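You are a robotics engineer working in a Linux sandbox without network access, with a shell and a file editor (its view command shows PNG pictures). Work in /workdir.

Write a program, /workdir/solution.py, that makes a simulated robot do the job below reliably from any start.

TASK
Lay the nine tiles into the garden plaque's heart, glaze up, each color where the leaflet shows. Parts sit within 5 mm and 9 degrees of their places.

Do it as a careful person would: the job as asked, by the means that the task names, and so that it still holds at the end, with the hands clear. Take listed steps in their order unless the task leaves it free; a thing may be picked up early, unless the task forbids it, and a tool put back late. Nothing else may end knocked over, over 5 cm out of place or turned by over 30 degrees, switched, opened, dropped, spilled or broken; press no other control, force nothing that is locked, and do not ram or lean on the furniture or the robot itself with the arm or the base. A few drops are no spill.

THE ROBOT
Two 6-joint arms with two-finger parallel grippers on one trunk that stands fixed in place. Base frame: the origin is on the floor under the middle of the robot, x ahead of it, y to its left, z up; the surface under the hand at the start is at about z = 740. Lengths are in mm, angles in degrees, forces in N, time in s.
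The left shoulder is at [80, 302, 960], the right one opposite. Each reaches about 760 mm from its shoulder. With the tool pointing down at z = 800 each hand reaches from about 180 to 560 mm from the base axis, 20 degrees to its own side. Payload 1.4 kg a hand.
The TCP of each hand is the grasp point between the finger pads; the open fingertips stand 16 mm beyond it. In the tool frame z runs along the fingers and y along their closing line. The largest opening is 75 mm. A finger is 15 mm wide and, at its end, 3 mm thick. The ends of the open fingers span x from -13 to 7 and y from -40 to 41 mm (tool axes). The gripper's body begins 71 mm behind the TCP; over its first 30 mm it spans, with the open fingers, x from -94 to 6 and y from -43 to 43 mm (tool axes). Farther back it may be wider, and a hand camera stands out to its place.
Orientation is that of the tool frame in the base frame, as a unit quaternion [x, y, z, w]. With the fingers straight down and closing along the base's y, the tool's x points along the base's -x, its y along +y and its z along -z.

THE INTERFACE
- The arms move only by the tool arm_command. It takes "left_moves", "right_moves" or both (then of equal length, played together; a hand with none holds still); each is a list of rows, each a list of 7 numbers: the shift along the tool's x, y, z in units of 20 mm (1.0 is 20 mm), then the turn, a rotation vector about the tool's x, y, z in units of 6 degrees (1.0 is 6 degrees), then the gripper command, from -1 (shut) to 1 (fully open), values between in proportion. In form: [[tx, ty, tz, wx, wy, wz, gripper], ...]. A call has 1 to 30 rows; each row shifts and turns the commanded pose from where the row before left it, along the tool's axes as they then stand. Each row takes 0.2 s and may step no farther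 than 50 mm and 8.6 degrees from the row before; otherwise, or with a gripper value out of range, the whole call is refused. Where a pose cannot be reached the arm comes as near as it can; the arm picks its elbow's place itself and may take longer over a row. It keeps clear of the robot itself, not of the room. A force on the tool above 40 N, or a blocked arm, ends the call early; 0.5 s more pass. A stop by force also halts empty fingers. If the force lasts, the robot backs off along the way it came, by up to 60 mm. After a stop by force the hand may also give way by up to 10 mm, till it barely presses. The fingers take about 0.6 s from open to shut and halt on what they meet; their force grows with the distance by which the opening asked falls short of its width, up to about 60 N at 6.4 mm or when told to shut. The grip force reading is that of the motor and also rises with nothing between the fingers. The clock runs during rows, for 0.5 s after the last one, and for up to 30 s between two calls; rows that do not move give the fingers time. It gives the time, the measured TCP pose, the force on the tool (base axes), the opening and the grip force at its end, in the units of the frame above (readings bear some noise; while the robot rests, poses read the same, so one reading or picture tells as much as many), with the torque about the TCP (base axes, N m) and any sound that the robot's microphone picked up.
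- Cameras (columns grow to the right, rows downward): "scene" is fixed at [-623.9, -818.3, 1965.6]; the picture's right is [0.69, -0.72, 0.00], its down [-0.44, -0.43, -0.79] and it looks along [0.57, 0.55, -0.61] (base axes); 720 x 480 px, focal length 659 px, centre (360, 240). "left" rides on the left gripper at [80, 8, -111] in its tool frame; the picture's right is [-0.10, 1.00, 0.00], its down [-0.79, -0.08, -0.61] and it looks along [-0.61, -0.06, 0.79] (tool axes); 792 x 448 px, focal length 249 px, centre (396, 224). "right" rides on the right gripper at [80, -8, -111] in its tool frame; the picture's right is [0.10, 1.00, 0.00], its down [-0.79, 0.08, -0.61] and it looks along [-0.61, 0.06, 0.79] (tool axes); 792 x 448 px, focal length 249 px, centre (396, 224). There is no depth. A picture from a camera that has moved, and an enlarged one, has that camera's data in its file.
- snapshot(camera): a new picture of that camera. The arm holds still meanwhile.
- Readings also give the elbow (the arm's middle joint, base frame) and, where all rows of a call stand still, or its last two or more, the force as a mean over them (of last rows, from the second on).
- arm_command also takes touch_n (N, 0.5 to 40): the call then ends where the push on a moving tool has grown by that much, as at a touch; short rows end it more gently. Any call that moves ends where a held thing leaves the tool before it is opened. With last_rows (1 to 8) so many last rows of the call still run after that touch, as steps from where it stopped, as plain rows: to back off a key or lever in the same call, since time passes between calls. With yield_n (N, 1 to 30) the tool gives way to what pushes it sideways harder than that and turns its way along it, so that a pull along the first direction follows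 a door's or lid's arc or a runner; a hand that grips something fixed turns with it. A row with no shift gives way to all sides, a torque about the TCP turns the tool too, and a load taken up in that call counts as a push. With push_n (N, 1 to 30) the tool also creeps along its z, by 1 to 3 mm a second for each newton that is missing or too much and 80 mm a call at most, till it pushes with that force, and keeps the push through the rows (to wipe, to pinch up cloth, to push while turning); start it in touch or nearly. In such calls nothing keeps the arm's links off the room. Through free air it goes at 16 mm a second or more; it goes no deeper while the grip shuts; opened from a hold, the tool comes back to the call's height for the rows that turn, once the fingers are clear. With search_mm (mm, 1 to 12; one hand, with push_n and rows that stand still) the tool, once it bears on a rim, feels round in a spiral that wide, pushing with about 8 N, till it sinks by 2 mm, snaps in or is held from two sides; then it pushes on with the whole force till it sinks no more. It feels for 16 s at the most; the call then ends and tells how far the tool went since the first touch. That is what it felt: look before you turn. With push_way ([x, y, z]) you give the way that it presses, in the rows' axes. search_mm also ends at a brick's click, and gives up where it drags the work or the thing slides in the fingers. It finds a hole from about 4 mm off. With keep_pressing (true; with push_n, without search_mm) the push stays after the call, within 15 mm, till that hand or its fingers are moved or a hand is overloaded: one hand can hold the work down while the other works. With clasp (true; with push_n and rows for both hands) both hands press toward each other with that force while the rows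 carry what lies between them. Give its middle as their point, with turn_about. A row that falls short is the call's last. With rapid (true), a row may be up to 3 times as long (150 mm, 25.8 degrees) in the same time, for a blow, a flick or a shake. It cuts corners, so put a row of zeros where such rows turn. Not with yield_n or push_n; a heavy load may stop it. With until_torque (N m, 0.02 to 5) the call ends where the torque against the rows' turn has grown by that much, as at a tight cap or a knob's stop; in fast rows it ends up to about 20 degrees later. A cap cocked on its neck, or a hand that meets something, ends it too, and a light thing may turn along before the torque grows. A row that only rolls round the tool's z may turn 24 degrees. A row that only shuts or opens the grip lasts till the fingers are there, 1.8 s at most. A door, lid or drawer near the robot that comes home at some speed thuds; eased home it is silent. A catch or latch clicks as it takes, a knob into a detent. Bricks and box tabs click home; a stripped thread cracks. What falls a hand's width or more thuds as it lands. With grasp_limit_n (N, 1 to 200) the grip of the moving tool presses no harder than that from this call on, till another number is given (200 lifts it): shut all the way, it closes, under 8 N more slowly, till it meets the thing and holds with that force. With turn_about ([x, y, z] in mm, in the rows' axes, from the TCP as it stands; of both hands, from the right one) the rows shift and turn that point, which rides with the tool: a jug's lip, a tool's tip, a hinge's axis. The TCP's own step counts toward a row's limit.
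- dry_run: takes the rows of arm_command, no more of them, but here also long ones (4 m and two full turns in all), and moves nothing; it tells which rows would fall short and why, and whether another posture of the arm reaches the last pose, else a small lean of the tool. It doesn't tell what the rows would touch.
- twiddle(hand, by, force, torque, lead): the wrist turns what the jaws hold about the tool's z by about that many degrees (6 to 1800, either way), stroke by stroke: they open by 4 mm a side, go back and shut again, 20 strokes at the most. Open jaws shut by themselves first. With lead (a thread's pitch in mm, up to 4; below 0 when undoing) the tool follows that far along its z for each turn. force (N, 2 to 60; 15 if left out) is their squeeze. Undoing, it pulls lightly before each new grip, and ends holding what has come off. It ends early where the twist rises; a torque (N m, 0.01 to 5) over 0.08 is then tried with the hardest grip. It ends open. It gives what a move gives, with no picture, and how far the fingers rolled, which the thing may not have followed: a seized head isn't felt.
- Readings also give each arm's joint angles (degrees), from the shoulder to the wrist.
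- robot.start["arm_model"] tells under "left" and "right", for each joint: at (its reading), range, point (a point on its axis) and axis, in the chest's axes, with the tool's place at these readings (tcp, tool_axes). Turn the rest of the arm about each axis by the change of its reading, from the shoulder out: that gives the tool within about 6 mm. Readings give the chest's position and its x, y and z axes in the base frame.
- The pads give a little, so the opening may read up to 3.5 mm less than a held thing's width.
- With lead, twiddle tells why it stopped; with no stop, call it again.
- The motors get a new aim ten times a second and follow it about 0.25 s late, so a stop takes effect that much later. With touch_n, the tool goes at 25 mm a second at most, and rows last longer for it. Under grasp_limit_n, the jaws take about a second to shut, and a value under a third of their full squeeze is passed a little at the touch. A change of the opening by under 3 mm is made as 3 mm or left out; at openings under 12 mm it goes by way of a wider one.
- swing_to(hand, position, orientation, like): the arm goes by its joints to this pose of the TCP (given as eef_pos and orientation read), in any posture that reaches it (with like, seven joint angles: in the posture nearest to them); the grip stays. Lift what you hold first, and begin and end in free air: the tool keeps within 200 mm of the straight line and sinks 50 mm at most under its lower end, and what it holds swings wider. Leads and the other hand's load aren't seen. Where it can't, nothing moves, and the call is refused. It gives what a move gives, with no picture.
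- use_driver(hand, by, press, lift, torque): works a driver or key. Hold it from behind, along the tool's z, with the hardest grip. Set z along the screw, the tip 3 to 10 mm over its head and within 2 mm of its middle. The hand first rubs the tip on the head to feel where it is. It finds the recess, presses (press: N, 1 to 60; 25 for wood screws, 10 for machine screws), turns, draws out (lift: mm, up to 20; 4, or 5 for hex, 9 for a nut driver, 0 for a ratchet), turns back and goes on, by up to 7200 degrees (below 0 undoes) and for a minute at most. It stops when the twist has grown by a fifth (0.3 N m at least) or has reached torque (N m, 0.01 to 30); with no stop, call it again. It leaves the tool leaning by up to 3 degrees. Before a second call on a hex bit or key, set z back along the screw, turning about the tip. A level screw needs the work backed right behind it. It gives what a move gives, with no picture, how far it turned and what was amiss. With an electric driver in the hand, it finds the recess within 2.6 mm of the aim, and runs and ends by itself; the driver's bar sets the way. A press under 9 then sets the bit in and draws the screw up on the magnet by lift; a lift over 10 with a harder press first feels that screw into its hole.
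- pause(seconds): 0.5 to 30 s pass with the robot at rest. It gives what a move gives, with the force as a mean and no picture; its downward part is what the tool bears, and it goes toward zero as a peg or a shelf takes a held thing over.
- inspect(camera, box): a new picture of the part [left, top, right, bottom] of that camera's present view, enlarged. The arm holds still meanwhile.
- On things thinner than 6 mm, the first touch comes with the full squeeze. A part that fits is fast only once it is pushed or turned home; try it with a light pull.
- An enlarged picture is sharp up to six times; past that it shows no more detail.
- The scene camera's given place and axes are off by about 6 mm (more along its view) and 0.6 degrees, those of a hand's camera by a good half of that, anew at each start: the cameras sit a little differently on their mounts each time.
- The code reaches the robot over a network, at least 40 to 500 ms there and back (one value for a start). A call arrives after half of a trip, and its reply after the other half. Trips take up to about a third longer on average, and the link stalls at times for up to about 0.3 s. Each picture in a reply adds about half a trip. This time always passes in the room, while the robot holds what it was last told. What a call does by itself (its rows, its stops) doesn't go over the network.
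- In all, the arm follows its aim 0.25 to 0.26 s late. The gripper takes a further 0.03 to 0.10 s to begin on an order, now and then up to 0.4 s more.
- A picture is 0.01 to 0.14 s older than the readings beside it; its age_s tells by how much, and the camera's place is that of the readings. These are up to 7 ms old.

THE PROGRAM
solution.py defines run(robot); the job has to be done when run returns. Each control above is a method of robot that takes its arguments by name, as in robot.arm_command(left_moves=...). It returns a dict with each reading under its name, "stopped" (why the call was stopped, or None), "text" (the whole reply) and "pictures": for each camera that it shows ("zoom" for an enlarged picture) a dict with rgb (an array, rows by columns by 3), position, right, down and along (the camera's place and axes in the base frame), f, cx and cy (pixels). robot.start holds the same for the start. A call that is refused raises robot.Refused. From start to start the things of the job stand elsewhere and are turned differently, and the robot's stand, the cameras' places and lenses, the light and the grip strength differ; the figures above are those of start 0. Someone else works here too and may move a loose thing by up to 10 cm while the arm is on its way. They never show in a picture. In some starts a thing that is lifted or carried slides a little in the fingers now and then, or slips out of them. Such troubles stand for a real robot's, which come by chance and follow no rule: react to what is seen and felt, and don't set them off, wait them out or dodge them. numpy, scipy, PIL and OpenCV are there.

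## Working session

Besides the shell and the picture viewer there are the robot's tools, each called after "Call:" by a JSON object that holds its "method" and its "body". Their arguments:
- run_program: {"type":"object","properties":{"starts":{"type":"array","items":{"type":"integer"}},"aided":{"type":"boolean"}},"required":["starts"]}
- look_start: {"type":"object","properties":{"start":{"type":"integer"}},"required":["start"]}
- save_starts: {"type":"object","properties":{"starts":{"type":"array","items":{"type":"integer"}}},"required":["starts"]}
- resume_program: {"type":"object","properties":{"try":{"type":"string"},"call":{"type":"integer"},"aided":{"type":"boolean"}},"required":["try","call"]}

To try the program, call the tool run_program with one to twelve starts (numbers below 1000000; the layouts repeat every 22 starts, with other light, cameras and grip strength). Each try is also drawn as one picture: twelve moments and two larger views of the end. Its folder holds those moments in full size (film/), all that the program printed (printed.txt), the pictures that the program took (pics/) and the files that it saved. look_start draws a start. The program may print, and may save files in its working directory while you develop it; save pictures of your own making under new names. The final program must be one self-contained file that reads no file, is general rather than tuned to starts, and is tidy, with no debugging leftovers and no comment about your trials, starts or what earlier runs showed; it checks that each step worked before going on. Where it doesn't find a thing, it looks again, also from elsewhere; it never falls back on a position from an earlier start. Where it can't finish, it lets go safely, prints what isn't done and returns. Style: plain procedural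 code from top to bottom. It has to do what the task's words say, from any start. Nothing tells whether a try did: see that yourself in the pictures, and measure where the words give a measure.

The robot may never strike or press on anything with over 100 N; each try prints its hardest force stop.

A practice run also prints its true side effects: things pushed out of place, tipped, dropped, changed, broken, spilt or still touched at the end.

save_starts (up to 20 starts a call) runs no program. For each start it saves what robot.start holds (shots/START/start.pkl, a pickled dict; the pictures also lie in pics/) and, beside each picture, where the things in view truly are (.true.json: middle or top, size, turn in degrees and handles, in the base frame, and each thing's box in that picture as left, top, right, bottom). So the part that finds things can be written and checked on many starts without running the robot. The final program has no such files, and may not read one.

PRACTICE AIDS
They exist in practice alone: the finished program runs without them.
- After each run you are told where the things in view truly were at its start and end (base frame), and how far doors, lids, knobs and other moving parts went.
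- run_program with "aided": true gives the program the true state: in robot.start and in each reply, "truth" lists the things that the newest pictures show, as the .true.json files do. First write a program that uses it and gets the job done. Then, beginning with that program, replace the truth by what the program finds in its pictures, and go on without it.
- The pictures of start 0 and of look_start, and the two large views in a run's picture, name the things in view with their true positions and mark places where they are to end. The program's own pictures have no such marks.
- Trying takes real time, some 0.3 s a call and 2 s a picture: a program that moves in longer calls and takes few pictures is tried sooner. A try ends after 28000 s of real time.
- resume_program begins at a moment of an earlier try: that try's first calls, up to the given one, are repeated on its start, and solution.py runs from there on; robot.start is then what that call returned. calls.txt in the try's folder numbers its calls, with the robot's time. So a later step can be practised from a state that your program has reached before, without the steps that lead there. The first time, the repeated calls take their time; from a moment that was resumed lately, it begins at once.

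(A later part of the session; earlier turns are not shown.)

Call:
{"method": "run_program", "body": {"starts": [0,3,1,10]}}

```text
start 0: the program ran to its end; ended at 1556 s after 798 calls; force stops 1, the hardest at 40 N; side effects: none; picture: runs/017_start0/film.png
truly, at the start (base frame, mm): teal mosaic tile middle [350.0, 309.0, 747.0], turned -9.0 degrees; orange mosaic tile middle [445.0, 375.0, 747.0], turned -142.0 degrees; green mosaic tile middle [685.0, 405.0, 747.0], turned 87.0 degrees; yellow mosaic tile middle [604.0, 328.0, 747.0], turned -25.0 degrees; pink mosaic tile middle [412.0, 541.0, 747.0], turned -139.0 degrees; blue mosaic tile middle [339.0, -201.0, 747.0], turned -73.0 degrees; red mosaic tile middle [482.0, -195.0, 747.0], turned -89.0 degrees; purple mosaic tile middle [502.0, -126.0, 747.0], turned 70.0 degrees; white mosaic tile middle [602.0, -191.0, 747.0], turned -65.0 degrees; green candle jar middle [465.0, -515.0, 771.0], turned -90.0 degrees; purple candle jar middle [515.0, -430.0, 771.0], turned -90.0 degrees; blue candle jar middle [560.0, -515.0, 771.0], turned -90.0 degrees; garden plaque middle [515.0, 100.0, 749.0], turned -90.0 degrees; wick bar middle [575.0, -600.0, 748.0], turned 2.0 degrees; wick bar middle [580.0, -648.0, 748.0], turned -1.0 degrees
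truly, at the end (base frame, mm): teal mosaic tile middle [478.0, 120.0, 760.0], turned -44.0 degrees; orange mosaic tile middle [419.0, 364.0, 747.0], turned -119.0 degrees; green mosaic tile middle [693.0, 410.0, 747.0], turned 81.0 degrees; yellow mosaic tile middle [604.0, 328.0, 747.0], turned -25.0 degrees; pink mosaic tile middle [572.0, 137.0, 760.0], turned -45.0 degrees; blue mosaic tile middle [476.0, 81.0, 760.0], turned -44.0 degrees; red mosaic tile middle [535.0, 175.0, 760.0], turned -44.0 degrees; purple mosaic tile middle [528.0, 30.0, 760.0], turned -45.0 degrees; white mosaic tile middle [533.0, 99.0, 760.0], turned -44.0 degrees; green candle jar middle [465.0, -515.0, 771.0], turned -90.0 degrees; garden plaque middle [515.0, 100.0, 749.0], turned -90.0 degrees; purple candle jar middle [515.0, -430.0, 771.0], turned -90.0 degrees; blue candle jar middle [560.0, -515.0, 771.0], turned -90.0 degrees; wick bar middle [575.0, -600.0, 748.0], turned 2.0 degrees; wick bar middle [580.0, -648.0, 748.0], turned -1.0 degrees; wick bar middle [575.0, -696.0, 748.0], turned 1.0 degrees

start 3: the program ran to its end; ended at 1702 s after 785 calls; force stops 3, the hardest at 47 N; side effects: none; picture: runs/017_start3/film.png
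truly, at the start (base frame, mm): teal mosaic tile middle [562.0, 161.0, 747.0], turned 89.0 degrees; orange mosaic tile middle [560.0, 329.0, 747.0], turned 66.0 degrees; green mosaic tile middle [321.0, 184.0, 747.0], turned -86.0 degrees; yellow mosaic tile middle [752.0, 206.0, 747.0], turned -123.0 degrees; pink mosaic tile middle [455.0, 347.0, 747.0], turned -41.0 degrees; blue mosaic tile middle [337.0, -144.0, 747.0], turned 107.0 degrees; red mosaic tile middle [545.0, -374.0, 747.0], turned 2.0 degrees; purple mosaic tile middle [512.0, -268.0, 747.0], turned 89.0 degrees; white mosaic tile middle [760.0, -371.0, 747.0], turned 59.0 degrees; green candle jar middle [515.0, -665.0, 771.0], turned -90.0 degrees; purple candle jar middle [565.0, -580.0, 771.0], turned -90.0 degrees
truly, at the end (base frame, mm): teal mosaic tile middle [342.0, 413.0, 747.0], turned 112.0 degrees; orange mosaic tile middle [357.0, 370.0, 747.0], turned 64.0 degrees; green mosaic tile middle [556.0, -98.0, 760.0], turned -44.0 degrees; yellow mosaic tile middle [752.0, 206.0, 747.0], turned -123.0 degrees; pink mosaic tile middle [621.0, -24.0, 760.0], turned -58.0 degrees; blue mosaic tile middle [525.0, -69.0, 763.0], turned 134.0 degrees; red mosaic tile middle [588.0, 24.0, 760.0], turned -49.0 degrees; purple mosaic tile middle [512.0, -268.0, 747.0], turned 89.0 degrees; white mosaic tile middle [762.0, -371.0, 747.0], turned 59.0 degrees; purple candle jar middle [565.0, -580.0, 771.0], turned -90.0 degrees; green candle jar middle [515.0, -665.0, 771.0], turned -90.0 degrees; blue candle jar middle [610.0, -665.0, 771.0], turned -90.0 degrees

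start 1: the program ran to its end; ended at 1282 s after 686 calls; force stops 2, the hardest at 44 N; side effects: mosaic orange is still touched; picture: runs/017_start1/film.png
truly, at the start (base frame, mm): teal mosaic tile middle [458.0, 222.0, 747.0], turned -165.0 degrees; orange mosaic tile middle [585.0, 304.0, 747.0], turned -124.0 degrees; green mosaic tile middle [552.0, 171.0, 747.0], turned -132.0 degrees; yellow mosaic tile middle [634.0, 167.0, 747.0], turned -161.0 degrees; pink mosaic tile middle [369.0, 264.0, 747.0], turned 166.0 degrees; blue mosaic tile middle [287.0, -51.0, 747.0], turned 82.0 degrees; red mosaic tile middle [603.0, -331.0, 747.0], turned -76.0 degrees; purple mosaic tile middle [388.0, -213.0, 747.0], turned -3.0 degrees; white mosaic tile middle [495.0, -229.0, 747.0], turned -11.0 degrees; garden plaque middle [515.0, 0.0, 749.0], turned -90.0 degrees
truly, at the end (base frame, mm): teal mosaic tile middle [479.0, 19.0, 760.0], turned -44.0 degrees; orange mosaic tile middle [379.0, 362.0, 747.0], turned -127.0 degrees; green mosaic tile middle [497.0, -40.0, 760.0], turned -46.0 degrees; yellow mosaic tile middle [338.0, 72.0, 747.0], turned 59.0 degrees; pink mosaic tile middle [336.0, -75.0, 747.0], turned -148.0 degrees; blue mosaic tile middle [479.0, -22.0, 760.0], turned -46.0 degrees; red mosaic tile middle [548.0, -327.0, 747.0], turned -79.0 degrees; purple mosaic tile middle [529.0, -70.0, 760.0], turned -45.0 degrees; white mosaic tile middle [534.0, -3.0, 760.0], turned -46.0 degrees; green candle jar middle [465.0, -615.0, 771.0], turned -90.0 degrees; purple candle jar middle [515.0, -530.0, 771.0], turned -90.0 degrees; blue candle jar middle [560.0, -615.0, 771.0], turned -90.0 degrees; wick bar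 middle [575.0, -700.0, 748.0], turned 2.0 degrees; garden plaque middle [515.0, 0.0, 749.0], turned -90.0 degrees

start 10: the program ran to its end; ended at 1317 s after 703 calls; force stops 0; side effects: none; picture: runs/017_start10/film.png
truly, at the start (base frame, mm): teal mosaic tile middle [390.0, 77.0, 747.0], turned -95.0 degrees; orange mosaic tile middle [421.0, 197.0, 747.0], turned 173.0 degrees; green mosaic tile middle [622.0, 102.0, 747.0], turned -87.0 degrees; yellow mosaic tile middle [352.0, -148.0, 747.0], turned -140.0 degrees; pink mosaic tile middle [457.0, 276.0, 747.0], turned -25.0 degrees; blue mosaic tile middle [503.0, -373.0, 747.0], turned -12.0 degrees; red mosaic tile middle [392.0, -505.0, 747.0], turned 157.0 degrees; purple mosaic tile middle [560.0, -288.0, 747.0], turned -163.0 degrees; white mosaic tile middle [516.0, -525.0, 747.0], turned -34.0 degrees; garden plaque middle [515.0, -100.0, 749.0], turned -90.0 degrees; purple candle jar middle [515.0, -630.0, 771.0], turned -90.0 degrees
truly, at the end (base frame, mm): teal mosaic tile middle [481.0, -80.0, 760.0], turned -44.0 degrees; orange mosaic tile middle [315.0, -57.0, 747.0], turned -91.0 degrees; green mosaic tile middle [500.0, -142.0, 760.0], turned -46.0 degrees; yellow mosaic tile middle [550.0, -161.0, 760.0], turned -43.0 degrees; pink mosaic tile middle [373.0, 39.0, 747.0], turned 38.0 degrees; blue mosaic tile middle [478.0, -118.0, 760.0], turned -45.0 degrees; red mosaic tile middle [392.0, -505.0, 747.0], turned 157.0 degrees; purple mosaic tile middle [531.0, -172.0, 760.0], turned -45.0 degrees; white mosaic tile middle [516.0, -525.0, 747.0], turned -34.0 degrees; garden plaque middle [515.0, -100.0, 749.0], turned -90.0 degrees
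```

```bash
cd /workdir; wc -l src/*.py dev/harness.py dev/x8.py; cat src/a_core.py src/b_vision.py
```

```text
  258 src/a_core.py
  193 src/b_vision.py
   80 src/c_find.py
  164 src/d_move.py
   97 src/e_learn.py
   78 src/f_survey.py
  130 src/g_plan.py
  134 src/h_watch.py
  196 src/i_work.py
   53 dev/harness.py
   27 dev/x8.py
 1410 total
from types import SimpleNamespace as Record

import cv2
import numpy as np
from scipy.optimize import least_squares, minimize
from scipy.spatial import ConvexHull
from scipy.spatial.distance import cdist
from scipy.spatial.transform import Rotation

TABLE = 740.0
UP = np.array([0.0, 0.0, 1.0])


# ---------------------------------------------------------------- frames

def pose(position=(0, 0, 0), turn=(0, 0, 0)):
    frame = np.eye(4)
    frame[:3, :3] = cv2.Rodrigues(np.radians(np.asarray(turn, float)))[0]
    frame[:3, 3] = position
    return frame


def apply(frame, points):
    return points @ frame[:3, :3].T + frame[:3, 3]


def inverse(frame):
    return np.linalg.inv(frame)


def nudged(frame, step):
    """The frame shifted by step[:3] and turned about its own origin by step[3:], in base axes."""
    moved = pose(turn=step[3:]) @ frame
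    moved[:3, 3] = frame[:3, 3] + step[:3]
    return moved


def shifted(frame, shift):
    return pose(shift) @ frame


def between(a, b):
    """The step that nudges frame a onto frame b."""
    turn = Rotation.from_matrix(b[:3, :3] @ a[:3, :3].T).as_rotvec(degrees=True)
    return np.r_[b[:3, 3] - a[:3, 3], turn]


def direction(angle):
    return np.array([np.cos(np.radians(angle)), np.sin(np.radians(angle)), 0.0])


def bearing(vector):
    return np.degrees(np.arctan2(vector[1], vector[0]))


def tool_pose(position, heading, lean):
    """Fingers down, closing across the heading, their tips leaning out along it."""
    return pose(position, (0, 0, heading)) @ pose(turn=(0, 180 - lean, 0))


# ---------------------------------------------------------------- arm kinematics

SIDE = {"left": 1, "right": -1}
UPPER_ARM, FOREARM, CRANK = 264.0, np.hypot(245, 60), np.arctan2(60, 245)
JOINT_LOW = np.array([-148, -88, 34, -88, 2, -118])
JOINT_HIGH = np.array([173, 118, 175, 88, 178, 118])


def shoulder(hand):
    return np.array([60.0, 300.0 * SIDE[hand], 960.0])


def forward(hand, q):
    s = SIDE[hand]
    frame = pose(shoulder(hand), (0, 0, -s * q[0]))
    for position, turn in (((20, 0, 0), (0, q[1] - 90, 0)), ((UPPER_ARM, 0, 0), (0, q[2], 0)),
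                           ((245, 0, 60), (0, q[3], 0)), ((74, 0, 0), (0, 0, s * (q[4] - 90))),
                           ((166.3, 0, 0), (-s * q[5], 0, 0)), ((0, 0, -44), (0, 90, 0))):
        frame = frame @ pose(position, turn)
    return frame


def backward(hand, tool):
    """Joint angles for a tool pose; out of reach, those of the stretched arm."""
    s = SIDE[hand]
    x, y, z = tool[:3, :3].T
    wrist = tool[:3, 3] - 166.3 * z - 44 * x - shoulder(hand)
    heading = bearing(wrist)
    out, across = direction(heading), direction(heading + 90)
    pitch = np.arctan2(-z[2], z @ out)
    under = -np.sin(pitch) * out - np.cos(pitch) * UP
    reach, height = wrist @ out - 20 - 74 * np.cos(pitch), wrist[2] + 74 * np.sin(pitch)
    bend = np.arccos(np.clip((reach ** 2 + height ** 2 - UPPER_ARM ** 2 - FOREARM ** 2)
                             / (2 * UPPER_ARM * FOREARM), -1, 1))
    raised = np.arctan2(height, reach) + np.arctan2(FOREARM * np.sin(bend), UPPER_ARM + FOREARM * np.cos(bend))
    return np.r_[-s * heading, np.degrees([np.pi / 2 - raised, bend + CRANK, pitch + raised - bend - CRANK,
                                           np.pi / 2 + s * np.arcsin(np.clip(z @ across, -1, 1)),
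                                           -s * np.arctan2(-under @ y, under @ x)])]


def nominal_mount(hand):
    s = SIDE[hand]
    along, right = (v / np.linalg.norm(v) for v in (np.array([-80, -8 * s, 104]), np.array([-0.1 * s, 1, 0])))
    frame = pose((80, 8 * s, -111))
    frame[:3, :3] = np.c_[right, np.cross(along, right), along]
    return frame


def tool_at(arm, q):
    """Where the tool truly is at these joint readings, by the arm's calibration."""
    return shifted(forward(arm.hand, q + arm.zero), arm.stand + arm.drift)


def joints_at(arm, tool):
    return backward(arm.hand, shifted(tool, -arm.stand - arm.drift)) - arm.zero


def leeway(arm, tool):
    """Degrees left to the nearest joint limit; below zero the pose is out of reach."""
    q = joints_at(arm, tool)
    return min((q - JOINT_LOW).min(), (JOINT_HIGH - q).min(), q[2] + arm.zero[2] - JOINT_LOW[2])


# ---------------------------------------------------------------- shapes

UNIT, GROUT, THICK, ROUNDING, FOOT = 54.0, 1.0, 15.0, 0.9, 1.35
RADIUS, RIM, FLOOR, TIP, PLAY = 120.0, 18.0, 12.0, 94.5, 0.35


def arc(centre, radius, start, end, step):
    angles = np.radians(np.linspace(start, end, round((end - start) / step) + 1))
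    return np.asarray(centre) + radius * np.c_[np.cos(angles), np.sin(angles)]


def sector(centre, start, end):
    return np.vstack([[centre], arc(centre, 1, start, end, 7.5)])


# The leaflet's pattern in its order of laying, in tile units along the heart's straight sides from its tip.
PATTERN = {
    "green": [(1, 0), (2, 0), (2, 1)],
    "blue": [(0, 0), (1, 0), (2, 1), (1, 1)],
    "teal": [(0, 0), (1, 1), (1, 2), (0, 2)],
    "white": [(1, 1), (2, 1), (2, 2), (1, 2)],
    "red": sector((1, 2), 90, 180),
    "pink": sector((1, 2), 0, 90),
    "purple": sector((2, 1), -90, -45),
    "yellow": sector((2, 1), -45, 0),
    "orange": sector((2, 1), 0, 90),
}


def normals_of(outline):
    along = np.roll(outline, -1, 0) - outline
    return np.c_[along[:, 1], -along[:, 0]] / np.linalg.norm(along, axis=1)[:, None]


def inset(outline, by):
    normal = normals_of(outline)
    before = np.roll(normal, 1, 0)
    return outline - by * (normal + before) / (1 + (normal * before).sum(1))[:, None]


def at_height(outline, z):
    return np.c_[outline, np.full(len(outline), z)]


def prism(outline, low, high):
    return np.vstack([at_height(outline, low), at_height(outline, high)])


def hull_planes(points):
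    return np.unique(ConvexHull(points).equations.round(5), axis=0)


def edge_points(a, b, spacing, faces=(UP, UP), needed=0, rounding=0.0):
    """Rows along an edge: point, tangent, its two faces' normals, how many must face the camera, and its radius."""
    a, b = np.asarray(a, float), np.asarray(b, float)
    length = np.linalg.norm(b - a)
    count = max(1, round(length / spacing))
    return [np.r_[a + (b - a) * (k + 0.5) / count, (b - a) / length, faces[0], faces[1], needed, rounding]
            for k in range(count)]


def ring_edges(outline, z, spacing, faces, needed, rounding=0.0):
    return [row for a, b, pair in zip(outline, np.roll(outline, -1, 0), faces)
            for row in edge_points((*a, z), (*b, z), spacing, pair, needed, rounding)]


def wall_edges(outline, low, high, spacing, facing, rounding=0.0):
    """The edges of a prism, or with facing -1 those of a recess."""
    normals = facing * at_height(normals_of(outline), 0)
    return (ring_edges(outline, high, spacing, [(n, UP) for n in normals], 1, rounding)
            + ring_edges(outline, low, spacing, [(n, -facing * UP) for n in normals], 1 + (facing < 0), rounding))


def tile_edges(outline):
    """The rounded edges of the glazed body, and those of its bare foot."""
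    normals, core = at_height(normals_of(outline), 0), inset(outline, ROUNDING)
    low, high = FOOT + ROUNDING - THICK / 2, THICK / 2 - ROUNDING
    rows = wall_edges(core, low, high, 2.5, 1, ROUNDING)
    rows += ring_edges(inset(outline, 0.8), -THICK / 2, 4, [[0.85 * n - 0.53 * UP] * 2 for n in normals], 1)
    for corner, normal, before in zip(core, normals, np.roll(normals, 1, 0)):
        if normal @ before < 0.9:
            rows += edge_points((*corner, low), (*corner, high), 2.5, (normal, before), 1, ROUNDING)
    return np.array(rows)


def make_tile(name):
    """A tile about its centre of mass; place is where it belongs in the plaque's frame."""
    outline = inset(UNIT * np.array(PATTERN[name], float), GROUT)
    moments = cv2.moments(outline.astype(np.float32))
    middle = np.array([moments["m10"], moments["m01"]]) / moments["m00"]
    outline = outline - middle
    corners = prism(outline, -THICK / 2, THICK / 2)
    turns = [turn for turn in (0, 90, 180, 270)
             if cdist(apply(pose(turn=(0, 0, turn)), corners), corners).min(1).max() < 0.5]
    return Record(name=name, turns=turns, outline=outline, corners=corners, planes=hull_planes(corners), height=THICK / 2,
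                  radius=(moments["m00"] / np.pi) ** 0.5, pose=None, laid=False, lost=False,
                  edges=tile_edges(outline),
                  place=pose((*(middle - TIP / 2 ** 0.5), FLOOR + THICK / 2)))


def turned_like(tile, frame, model):
    """Of the frames in which the tile looks the same, the one that is turned most like the model."""
    frames = [frame @ pose(turn=(0, 0, turn)) for turn in tile.turns]
    return max(frames, key=lambda same: same[:3, 0] @ model[:3, 0])


def make_plaque():
    lobe = arc((2, 1), 1, -90, 90, 5)
    heart = inset(UNIT * np.vstack([[(0, 0)], lobe, lobe[-2::-1, ::-1]]), -PLAY) - TIP / 2 ** 0.5
    disc = arc((0, 0), RADIUS, 0, 357, 3)
    return Record(name="plaque", outline=heart, corners=prism(disc[::4], 0, RIM), height=0.0, radius=RADIUS,
                  planes=hull_planes(prism(disc[::4], 0, FLOOR - 1)), pose=None,
                  edges=np.array(wall_edges(heart, FLOOR, RIM, 4, -1) + wall_edges(disc, 0, RIM, 6, 1)))


def make_fingers(width):
    """The fingers' outline as their own camera sees it, in the tool frame."""
    y = width / 2
    lines = np.array([[(6.5, y + 2.65, 14), (6.5, y + 7, -10)], [(4.5, y, 15.6), (-3, y, 15.6)],
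                      [(-5, y, 14.8), (-13, y, 6.8)]])
    rows = [row for s in (1, -1) for a, b in lines * (1, s, 1) for row in edge_points(a, b, 0.7)]
    return Record(name="fingers", edges=np.array(rows), pose=np.eye(4))


def hand_hulls(width):
    """Convex pieces that enclose the fingers and the gripper's body, in the tool frame."""
    def ring(s, z, back, thick):
        return [(x, s * (width / 2 + y), z) for x in (back, 7.5) for y in (-0.7, thick)]

    hulls = [ring(s, 16.7, -5, 3.2) + ring(s, -12, -33, 8) for s in (1, -1)]
    hulls += [ring(s, -12, -33, 8) + ring(s, -66, -88, 34) + ring(s, -76, -94, 34) for s in (1, -1)]
    hulls.append([(x, y, z) for x in (-96, 8) for y in (-54, 54) for z in (-62, -125)])
    return [np.array(hull, float) for hull in hulls]


# ---------------------------------------------------------------- seeing

# Hue, its tolerance, and the least saturation of each glaze.
HUES = {"red": (3, 16, 0.2), "orange": (21, 16, 0.2), "yellow": (47, 18, 0.15), "green": (135, 30, 0.35),
        "teal": (189, 20, 0.2), "blue": (222, 24, 0.2), "purple": (265, 28, 0.15), "pink": (333, 26, 0.08)}
LEVEL = np.array([1, 1, 1e-3, 1e-3, 1e-3, 1])


def make_view(picture, camera, tool=None, width=None):
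    """A picture with its camera; free marks the pixels that the hand does not cover."""
    view = Record(image=picture["rgb"].astype(np.float32), f=picture["f"], camera=camera, distances=None,
                  centre=np.array([picture["cx"], picture["cy"]]) - 0.5)
    view.free = np.zeros(view.image.shape[:2], np.uint8)
    view.free[3:-3, 3:-3] = 1
    for hull in hand_hulls(width) if tool is not None else ():
        pixels = project(view, apply(tool, hull))[0]
        cv2.fillConvexPoly(view.free, cv2.convexHull(pixels.round().astype(np.int32)), 0)
    return view


def project(view, points):
    local = (points - view.camera[:3, 3]) @ view.camera[:3, :3]
    depth = np.maximum(local[:, 2], 1.0)
    return view.f * local[:, :2] / depth[:, None] + view.centre, depth


def at_level(view, pixel, z):
    ray = view.camera[:3, :3] @ np.r_[(pixel - view.centre) / view.f, 1]
    return view.camera[:3, 3] + ray * (z - view.camera[2, 3]) / ray[2]


def look_up(image, pixels):
    grid = pixels.clip(-9, 9999).astype(np.float32).reshape(len(pixels), -1, 2)
    return cv2.remap(image, grid, None, cv2.INTER_LINEAR).reshape(pixels.shape[:-1] + image.shape[2:])


def inside(outline, points):
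    a, b = outline[None], np.roll(outline, -1, 0)[None]
    x, y = points[:, :1], points[:, 1:2]
    crosses = (a[..., 1] > y) != (b[..., 1] > y)
    at = a[..., 0] + (y - a[..., 1]) * (b[..., 0] - a[..., 0]) / np.where(crosses, b[..., 1] - a[..., 1], 1)
    return (crosses & (x < at)).sum(1) % 2 == 1


def hidden(body, eye, points):
    """Which of the points the body hides from the eye."""
    back = inverse(body.pose)
    eye, points = apply(back, eye), apply(back, points)
    start = points @ body.planes[:, :3].T + body.planes[:, 3] - 0.3
    rate = (eye - points) @ body.planes[:, :3].T
    t = -start / np.where(np.abs(rate) < 1e-9, 1e-9, rate)
    covered = np.where(rate < 0, t, 0).max(1).clip(0) < np.where(rate >= 0, t, 1).min(1).clip(None, 1)
    if body.name == "plaque":
        low = points[:, 2] < RIM - 1
        rim = points[low] + (eye - points[low]) * ((RIM - points[low, 2]) / (eye[2] - points[low, 2]))[:, None]
        covered[low] = (np.hypot(*rim[:, :2].T) < RADIUS - 1) & ~inside(body.outline, rim)
    return covered


def facing_edges(view, body, frame):
    """The edges that face the camera, rounded ones at the line where they show."""
    rows = body.edges.copy()
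    ray = apply(inverse(frame), view.camera[:3, 3]) - rows[:, :3]
    ray /= np.linalg.norm(ray, axis=1)[:, None]
    seen = sum((ray * rows[:, k:k + 3]).sum(1) > 0.03 for k in (6, 9))
    crease, grazed = rows[:, 6:9] + rows[:, 9:12], np.cross(rows[:, 3:6], ray)
    outward = np.where(seen[:, None] == 1, grazed * np.sign((grazed * crease).sum(1))[:, None], crease)
    rows[:, :3] += rows[:, 13:] * outward / (np.linalg.norm(outward, axis=1)[:, None] + 1e-9)
    return rows[seen >= rows[:, 12]]


def visible_edges(view, body, others):
    rows = facing_edges(view, body, body.pose)
    points = apply(body.pose, rows[:, :3])
    pixels, depth = project(view, points)
    keep = (depth > 20) & (look_up(view.free, pixels) > 0)
    for other in others:
        if other.pose is not None and (other is not body or body.name == "plaque") and keep.any():
            keep[keep] = ~hidden(other, view.camera[:3, 3], points[keep])
    return rows[keep]


def edge_geometry(view, frame, rows):
    """Edge points in space and in the picture, their normals there, and pixels along these per mm of shift."""
    points = apply(frame, rows[:, :3])
    pixels, depth = project(view, points)
    along = project(view, points + 0.5 * rows[:, 3:6] @ frame[:3, :3].T)[0] - pixels
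    normal = along[:, ::-1] * (1, -1) / (np.linalg.norm(along, axis=1)[:, None] + 1e-9)
    slope = np.c_[normal * view.f, -(normal * (pixels - view.centre)).sum(1)] / depth[:, None]
    return points, pixels, normal, slope @ view.camera[:3, :3].T


def find_edges(view, pixels, normal, window):
    """Offset along each normal to the likeliest colour step, and how clear that step is."""
    offsets = np.arange(-np.ceil(window) - 5, np.ceil(window) + 6)
    line = pixels[:, None] + normal[:, None] * offsets[None, :, None]
    along = normal[:, None, ::-1] * (-1, 1)
    profile = sum(look_up(view.image, line + k * along) for k in range(-2, 3)) / 5
    rise = np.linalg.norm(profile[:, 2:] - profile[:, :-2], axis=2) / 2
    rise = rise[:, 3:-3] - 0.8 * np.minimum(rise[:, :-6], rise[:, 6:])
    before, peak, after, offsets = rise[:, :-2], rise[:, 1:-1], rise[:, 2:], offsets[5:-5]
    merit = ((peak >= before) & (peak > after) & (peak > 1.5)) * peak / (np.abs(peak) + 6)
    merit *= np.exp(-2 * (offsets / window) ** 2)
    row, best = np.arange(len(pixels)), merit.argmax(1)
    a, b, c = before[row, best], peak[row, best], after[row, best]
    fine = np.clip(0.5 * (a - c) / np.minimum(a - 2 * b + c, -1e-6), -0.5, 0.5)
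    return offsets[best] + fine, (merit[row, best] > 0) * b / (np.abs(b) + 3)


def fit(view, bodies, spreads, camera_spread, others, windows):
    """Move the camera and the bodies onto the picture's edges; spreads say how far each may be off (mm, degrees)."""
    start = [view.camera] + [body.pose for body in bodies]
    prior = 1 / np.concatenate([camera_spread, *spreads]) ** 2
    for window in windows:
        matches = []
        for k, body in enumerate(bodies):
            rows = visible_edges(view, body, others)
            if len(rows):
                _, pixels, normal, _ = edge_geometry(view, body.pose, rows)
                offset, weight = find_edges(view, pixels, normal, window)
                matches.append((k, rows, pixels + offset[:, None] * normal, weight))
        scale = max(0.6, window / 4)
        for _ in range(3):
            now = [view.camera] + [body.pose for body in bodies]
            stiffness = np.diag(prior)
            pull = prior * np.concatenate([between(a, b) for a, b in zip(now, start)])
            for k, rows, found, weight in matches:
                points, pixels, normal, slope = edge_geometry(view, bodies[k].pose, rows)
                miss = ((found - pixels) * normal).sum(1)
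                weight = weight / (1 + (miss / scale) ** 2) ** 2 / (4 * scale ** 2)
                levers = [np.c_[slope, np.radians(np.cross(points - frame[:3, 3], slope))]
                          for frame in (view.camera, bodies[k].pose)]
                jacobian, columns = np.c_[-levers[0], levers[1]], np.r_[0:6, 6 * k + 6:6 * k + 12]
                stiffness[np.ix_(columns, columns)] += (jacobian.T * weight) @ jacobian
                pull[columns] += jacobian.T @ (weight * miss)
            steps = np.linalg.solve(stiffness, pull).reshape(-1, 6)
            view.camera = nudged(view.camera, steps[0])
            for body, step in zip(bodies, steps[1:]):
                body.pose = nudged(body.pose, step)


def narrowing(view, point, reach):
    """Search windows in pixels that narrow down from reach mm at the point."""
    widest = min(30.0, reach * view.f / project(view, point[None])[1][0])
    return np.geomspace(max(widest, 4), 2, 3 + int(widest > 6) + int(widest > 12))


def support(view, body, others):
    """The share of the body's visible edges that the picture bears out; less where few are visible."""
    rows = visible_edges(view, body, others)
    if len(rows) == 0:
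        return 0.0
    _, pixels, normal, slope = edge_geometry(view, body.pose, rows)
    offset, weight = find_edges(view, pixels, normal, 3)
    good = (np.abs(offset) < np.maximum(1.0, 0.4 * np.linalg.norm(slope, axis=1))) & (weight > 0.3)
    return good.sum() / max(len(rows), 0.2 * len(body.edges))


def edge_distances(view):
    """For each of twelve directions, every pixel's distance to an edge that faces that way."""
    if view.distances is None:
        smooth = cv2.GaussianBlur(view.image, (0, 0), 0.9)
        gx, gy = cv2.Sobel(smooth, -1, 1, 0), cv2.Sobel(smooth, -1, 0, 1)
        strongest = np.argmax(gx ** 2 + gy ** 2, axis=2)[..., None]
        gx, gy = (np.take_along_axis(g, strongest, 2)[..., 0] for g in (gx, gy))
        edges = cv2.Canny(gx.astype(np.int16), gy.astype(np.int16), 14, 30, L2gradient=True) > 0
        angle = np.degrees(np.arctan2(gy, gx))
        view.distances = [cv2.distanceTransform(np.uint8(~edges | (np.abs((angle - a + 90) % 180 - 90) > 18)),
                                                cv2.DIST_L2, 3) for a in range(0, 180, 15)]
    return view.distances


def slide(view, body, frames, reach, slack):
    """Slide the body's outline in each frame over the picture; gives (score, pixel of its origin, frame), best first."""
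    middle = project(view, frames[0][None, :3, 3])[0][0]
    corner = middle.round().astype(int)
    span = int(np.abs(project(view, apply(frames[0], body.edges[:, :3]))[0] - middle).max().clip(0, 300) * 1.5)
    half = span + reach
    cut = np.array([[1.0, 0, half - corner[0]], [0, 1, half - corner[1]]])
    maps = [cv2.warpAffine(np.where(view.free, np.exp(-(d / slack) ** 2), np.float32(0.3)), cut, (2 * half + 1,) * 2,
                           flags=cv2.INTER_NEAREST, borderValue=0.3) for d in edge_distances(view)]
    found = []
    for frame in frames:
        rows = facing_edges(view, body, frame)
        _, pixels, normal, _ = edge_geometry(view, frame, rows[::1 + len(rows) // 90])
        ways = np.round(bearing(normal.T) / 15).astype(int) % 12
        places = (pixels - corner + span).round().clip(0, 2 * span).astype(int)
        score = sum(maps[way][y:y + 2 * reach + 1, x:x + 2 * reach + 1] for way, (x, y) in zip(ways, places))
        _, best, _, where = cv2.minMaxLoc(score)
        found.append((best / len(ways), project(view, frame[None, :3, 3])[0][0] + where - reach, frame))
    return sorted(found, key=lambda item: -item[0])
```

```bash
cd /workdir; cat src/c_find.py src/d_move.py
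```

```text
def likeness(colours, name):
    """How well RGB colours suit the named thing, from 0 to 1."""
    hue, saturation, value = np.moveaxis(cv2.cvtColor(colours / np.float32(255), cv2.COLOR_RGB2HSV), -1, 0)
    if name == "plaque":
        return np.clip((0.2 - saturation) / 0.08, 0, 1) * (value > 0.3) * (value < 0.85)
    if name == "white":
        return np.clip((0.2 - saturation) / 0.08, 0, 1) * np.clip((value - 0.6) / 0.2, 0, 1)
    middle, width, palest = HUES[name]
    off = np.abs((hue - middle + 180) % 360 - 180)
    return np.clip(2 - 2 * off / width, 0, 1) * np.clip((saturation - palest) / 0.1, 0, 1) * (value > 0.2)


def likely_spots(view, body, count, level=TABLE):
    """Places on a level where a patch of the body's colour and size stands out, each with its merit."""
    x, y = np.meshgrid(np.arange(150, 870, 4.0), np.arange(-720, 720, 4.0))
    points = np.stack([x, y, np.full(x.shape, level + THICK - 3)], -1)
    pixels, depth = project(view, points.reshape(-1, 3))
    pixels = pixels.reshape(*x.shape, 2)
    seen = (look_up(view.free, pixels) > 0) & (depth.reshape(x.shape) > 20)
    patch = np.float32(likeness(look_up(view.image, pixels), body.name) * seen)
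    inner, outer = (cv2.GaussianBlur(patch, (0, 0), body.radius * k / 4) for k in (0.5, 1.3))
    merit = inner - outer
    spots = []
    for _ in range(count):
        _, best, _, (column, row) = cv2.minMaxLoc(merit)
        if best > 0.04:
            spots.append((best, points[row, column]))
        cv2.circle(merit, (column, row), int(body.radius * 0.4), 0, -1)
    return spots


def colour_match(view, tile):
    """How much of the tile's silhouette has its colour."""
    corners = project(view, apply(tile.pose, tile.corners))[0].clip(-2000, 3000)
    mask = cv2.fillConvexPoly(np.zeros_like(view.free), cv2.convexHull(corners.round().astype(np.int32)), 1)
    colours = view.image[mask & view.free > 0]
    return likeness(colours[None], tile.name).mean() if len(colours) else 0.0


def search(view, body, spot, level, reach):
    """Poses of the body lying flat on a level near the spot, at any turn, best first."""
    spot = np.array([spot[0], spot[1], level + body.height])
    scale = view.f / project(view, spot[None])[1][0]
    frames = [pose(spot, (0, 0, turn)) for turn in range(0, 360, 6)]
    found = slide(view, body, frames, int(min(reach * scale, 90)) + 2, max(1.5, 0.06 * body.radius * scale))
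    return [shifted(frame, at_level(view, pixel, spot[2]) - spot) for _, pixel, frame in found]


def find_plaque(view, plaque):
    """Search a view whose camera may be far off; leaves plaque and camera at the best fit and gives its support."""
    given, best = view.camera, (0.0, view.camera, plaque.pose)
    for tilt in ((0, 0), (3, 0), (-3, 0), (0, 3), (0, -3), (4, 4), (-4, -4), (4, -4), (-4, 4)):
        view.camera = tilted = nudged(given, np.r_[0, 0, 0, tilt, 0])
        for frame in [frame for _, spot in likely_spots(view, plaque, 2)
                      for frame in search(view, plaque, spot, TABLE, 50)[:2]]:
            view.camera, plaque.pose = tilted, frame
            fit(view, [plaque], [40 * LEVEL], [10, 10, 10, 3, 3, 3], [plaque], (20, 16, 12, 8, 5, 3, 2))
            best = max(best, (support(view, plaque, [plaque]), view.camera, plaque.pose), key=lambda item: item[0])
        if best[0] > 0.85:
            break
    score, view.camera, plaque.pose = best
    return score


def likelihood(view, tile, others):
    """How surely the view shows the tile at its pose: by its edges and by its colour."""
    return support(view, tile, others) * min(1.0, 0.3 + 2 * colour_match(view, tile))


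def best_fit(view, tile, frames, spread, camera_spread, others, windows):
    """Fit the tile from each of the frames; leaves it and the camera at the best fit and gives its likelihood."""
    given, best = view.camera, (0.0, view.camera, tile.pose)
    for frame in frames:
        view.camera, tile.pose = given, frame
        fit(view, [tile], [spread], camera_spread, others, windows)
        best = max(best, (likelihood(view, tile, others), view.camera, tile.pose), key=lambda item: item[0])
    score, view.camera, tile.pose = best
    return score




# ---------------------------------------------------------------- moving

SAFE = TABLE + 125.0
NIMBLE = np.diag([1.0, 0, 0, 1, 0, 1])
FRICTION = np.array([0, 0.95, 0, 0.35, 0, 0])
SAG = np.array([0, -0.05, -0.3, 0.25, 0, 0])
SAG_PER_LOAD = np.array([0, -0.35, -0.3, -0.3, 0, 0]) / 1000


class Setback(Exception):
    """A step did not go as planned."""


def stated_camera(picture):
    frame = pose(picture["position"])
    frame[:3, :3] = Rotation.from_matrix(np.c_[picture["right"], picture["down"], picture["along"]]).as_matrix()
    return frame


def make_arm(robot, hand):
    q = np.delete(robot.start["arm_model"][hand]["at"], 2)
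    mount = inverse(forward(hand, q)) @ stated_camera(robot.start["pictures"][hand])
    return Record(hand=hand, q=q, aim=q, grip=1.0, width=75.0, parked=False, held=None, hold=None,
                  zero=np.zeros(6), stand=np.zeros(3), drift=np.zeros(3), stated_mount=mount, mount=mount, sightings=[])


def tool_of(arm):
    return tool_at(arm, arm.q)


def jacobian(arm, q, hold=np.eye(4)):
    """Shift and turn of a frame that rides on the tool, per degree of each joint."""
    here = tool_at(arm, q) @ hold
    return np.array([between(here, tool_at(arm, q + 0.1 * unit) @ hold) / 0.1 for unit in np.eye(6)]).T


def take_readings(arm, reply):
    """The joint readings are coarse, so the TCP reading refines them."""
    arm.q = np.delete(reply[arm.hand + "_joint angles"], 2)
    slope = jacobian(arm, arm.q)[:3]
    miss = reply[arm.hand + "_eef_pos"] - forward(arm.hand, arm.q)[:3, 3]
    arm.q = arm.q + slope.T @ np.linalg.solve(slope @ slope.T + 25 * np.eye(3), miss)
    arm.width = reply[arm.hand + "_gripper_width"]


def send(cell, arm, aims, **options):
    """Command the joint aims one after the other, in rows short enough for the interface."""
    frames = [forward(arm.hand, arm.aim)]
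    for before, after in zip([arm.aim, *aims], aims):
        step = between(frames[-1], forward(arm.hand, after))
        count = int(max(np.linalg.norm(step[:3]) / 46, np.linalg.norm(step[3:]) / 8)) + 1
        frames += [forward(arm.hand, q) for q in np.linspace(before, after, count + 1)[1:]]
    steps = [between(np.eye(4), inverse(a) @ b) for a, b in zip(frames, frames[1:])]
    rows = [[*map(float, step / (20, 20, 20, 6, 6, 6)), float(arm.grip)] for step in steps]
    for first in range(0, len(rows), 30):
        reply = cell.robot.arm_command(**{arm.hand + "_moves": rows[first:first + 30]}, **options)
        take_readings(arm, reply)
        if reply["stopped"] or "out of reach" in reply["text"]:
            arm.aim = arm.q
            raise Setback(f"the {arm.hand} arm stopped short: {reply['stopped'] or 'out of reach'}")
    arm.aim = aims[-1]


def set_fingers(cell, arm, width, **options):
    arm.grip = np.clip(width / 37.5 - 1, -1, 1)
    send(cell, arm, [np.where((0, 1, 1, 0, 0, 0), arm.q + sag(arm), arm.aim)] * 3, **options)


def eased(count):
    return 0.5 - 0.5 * np.cos(np.linspace(0, np.pi, count + 1)[1:])


def swing_coordinates(arm, tool):
    """Radius, azimuth and height about the shoulder, and the tool's attitude against that azimuth."""
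    offset = tool[:3, 3] - shoulder(arm.hand)
    attitude = pose(turn=(0, 0, -bearing(offset))) @ tool @ pose(turn=(0, -180, 0))
    return np.r_[np.hypot(*offset[:2]), bearing(offset), offset[2],
                 Rotation.from_matrix(attitude[:3, :3]).as_euler("ZYX", degrees=True)]


def swing_pose(arm, radius, azimuth, height, turn, lean, roll):
    """The pose at these coordinates, drawn in toward the shoulder as far as reach demands."""
    attitude = pose(turn=(0, 0, azimuth + turn)) @ pose(turn=(0, lean, 0)) @ pose(turn=(roll, 0, 0))
    for shorter in np.arange(radius, radius - 300, -3.0):
        tool = shifted(attitude @ pose(turn=(0, 180, 0)), shoulder(arm.hand) + shorter * direction(azimuth) + height * UP)
        if joints_at(arm, tool)[2] + arm.zero[2] > JOINT_LOW[2] - 4:
            break
    return tool


def within_limits(q):
    return np.clip(q, JOINT_LOW - (0, 0, 10, 0, 0, 0), JOINT_HIGH)


def travel(cell, arm, goal):
    """Swing the tool to the goal, with its height and attitude changing evenly on the way."""
    arm.parked = False
    a, b = swing_coordinates(arm, tool_of(arm)), swing_coordinates(arm, goal)
    rows = 1.6 * np.linalg.norm((b - a) / (42, 4.5, 42, 7, 7, 7))
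    stops = np.linspace(a, b, int(rows / 24) + 2)
    for a, b in zip(stops, stops[1:]):
        count = int(rows / (len(stops) - 1)) + 4
        aims = [within_limits(joints_at(arm, swing_pose(arm, *(a + (b - a) * t)))) for t in eased(count)]
        send(cell, arm, aims + aims[-1:] * 2)


def sag(arm):
    """How far each joint's aim has to lie from its reading for friction to hold nothing."""
    return SAG + (arm.held.radius ** 2 if arm.held else 0) * SAG_PER_LOAD


def hoist(cell, arm, goal, hold=np.eye(4)):
    """Take a frame that rides on the tool up or down to the goal; the elbow, which would stick and slip, rests."""
    q = arm.q.copy()
    for _ in range(4):
        miss = between(tool_at(arm, q) @ hold, goal)[[0, 1, 2, 5]]
        q[[0, 1, 3, 5]] += np.linalg.solve(jacobian(arm, q, hold)[np.ix_([0, 1, 2, 5], [0, 1, 3, 5])], miss)
    start = np.where((0, 1, 1, 1, 0, 0), arm.q + sag(arm) + np.sign(q - arm.q) * FRICTION, arm.aim)
    aims = [within_limits(start + (q - arm.q) * t) for t in eased(int(abs(q[1] - arm.q[1]) / 1.5) + 4)]
    send(cell, arm, aims + aims[-1:])


def rise(cell, arm, height):
    """Take the TCP straight up to the height, if it is lower."""
    tool = tool_of(arm)
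    if tool[2, 3] < height - 8:
        hoist(cell, arm, shifted(tool, (height - tool[2, 3]) * UP))


def trim(cell, arm, goal, hold, across, upward, rounds=8):
    """Bring a frame that rides on the tool to the goal, within so many mm across and upward.

    The light joints move it across while a shiver frees them of friction; a jolt of the shoulder sets its height.
    """
    for _ in range(rounds):
        miss, slope = between(tool_of(arm) @ hold, goal), jacobian(arm, arm.q, hold)
        if np.hypot(*miss[:2]) < across and abs(miss[2]) < upward and abs(miss[5]) < across:
            return
        step = np.clip(miss[2] / slope[2, 1], -0.7, 0.7) * (abs(miss[2]) > 0.8 * upward)
        miss, slope = (miss - step * slope[:, 1])[[0, 1, 5]], slope[[0, 1, 5]]
        aim = arm.aim + 0.8 * NIMBLE @ slope.T @ np.linalg.solve(slope @ NIMBLE @ slope.T, miss)
        aim[1:3] = (arm.q + sag(arm))[1:3]
        jolt = 1.4 * np.sign(step) + 1.7 * step
        send(cell, arm, [within_limits(aim + (0, j, 0, 0, 0, shiver))
                         for j, shiver in ((jolt, 1), (step, -1), (step, 0.7), (step, 0))])


def park(cell, arm):
    if not arm.parked:
        rise(cell, arm, SAFE)
        travel(cell, arm, tool_pose((300, 500 * SIDE[arm.hand], 950), 30 * SIDE[arm.hand], 0))
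        arm.parked = True


def fly(cell, arm, goal):
    """Take the empty hand to a goal in free air, with the other arm out of its way."""
    for other in cell.arms:
        if other is not arm:
            park(cell, other)
    rise(cell, arm, SAFE)
    arm.drift = np.zeros(3)
    travel(cell, arm, goal)
```

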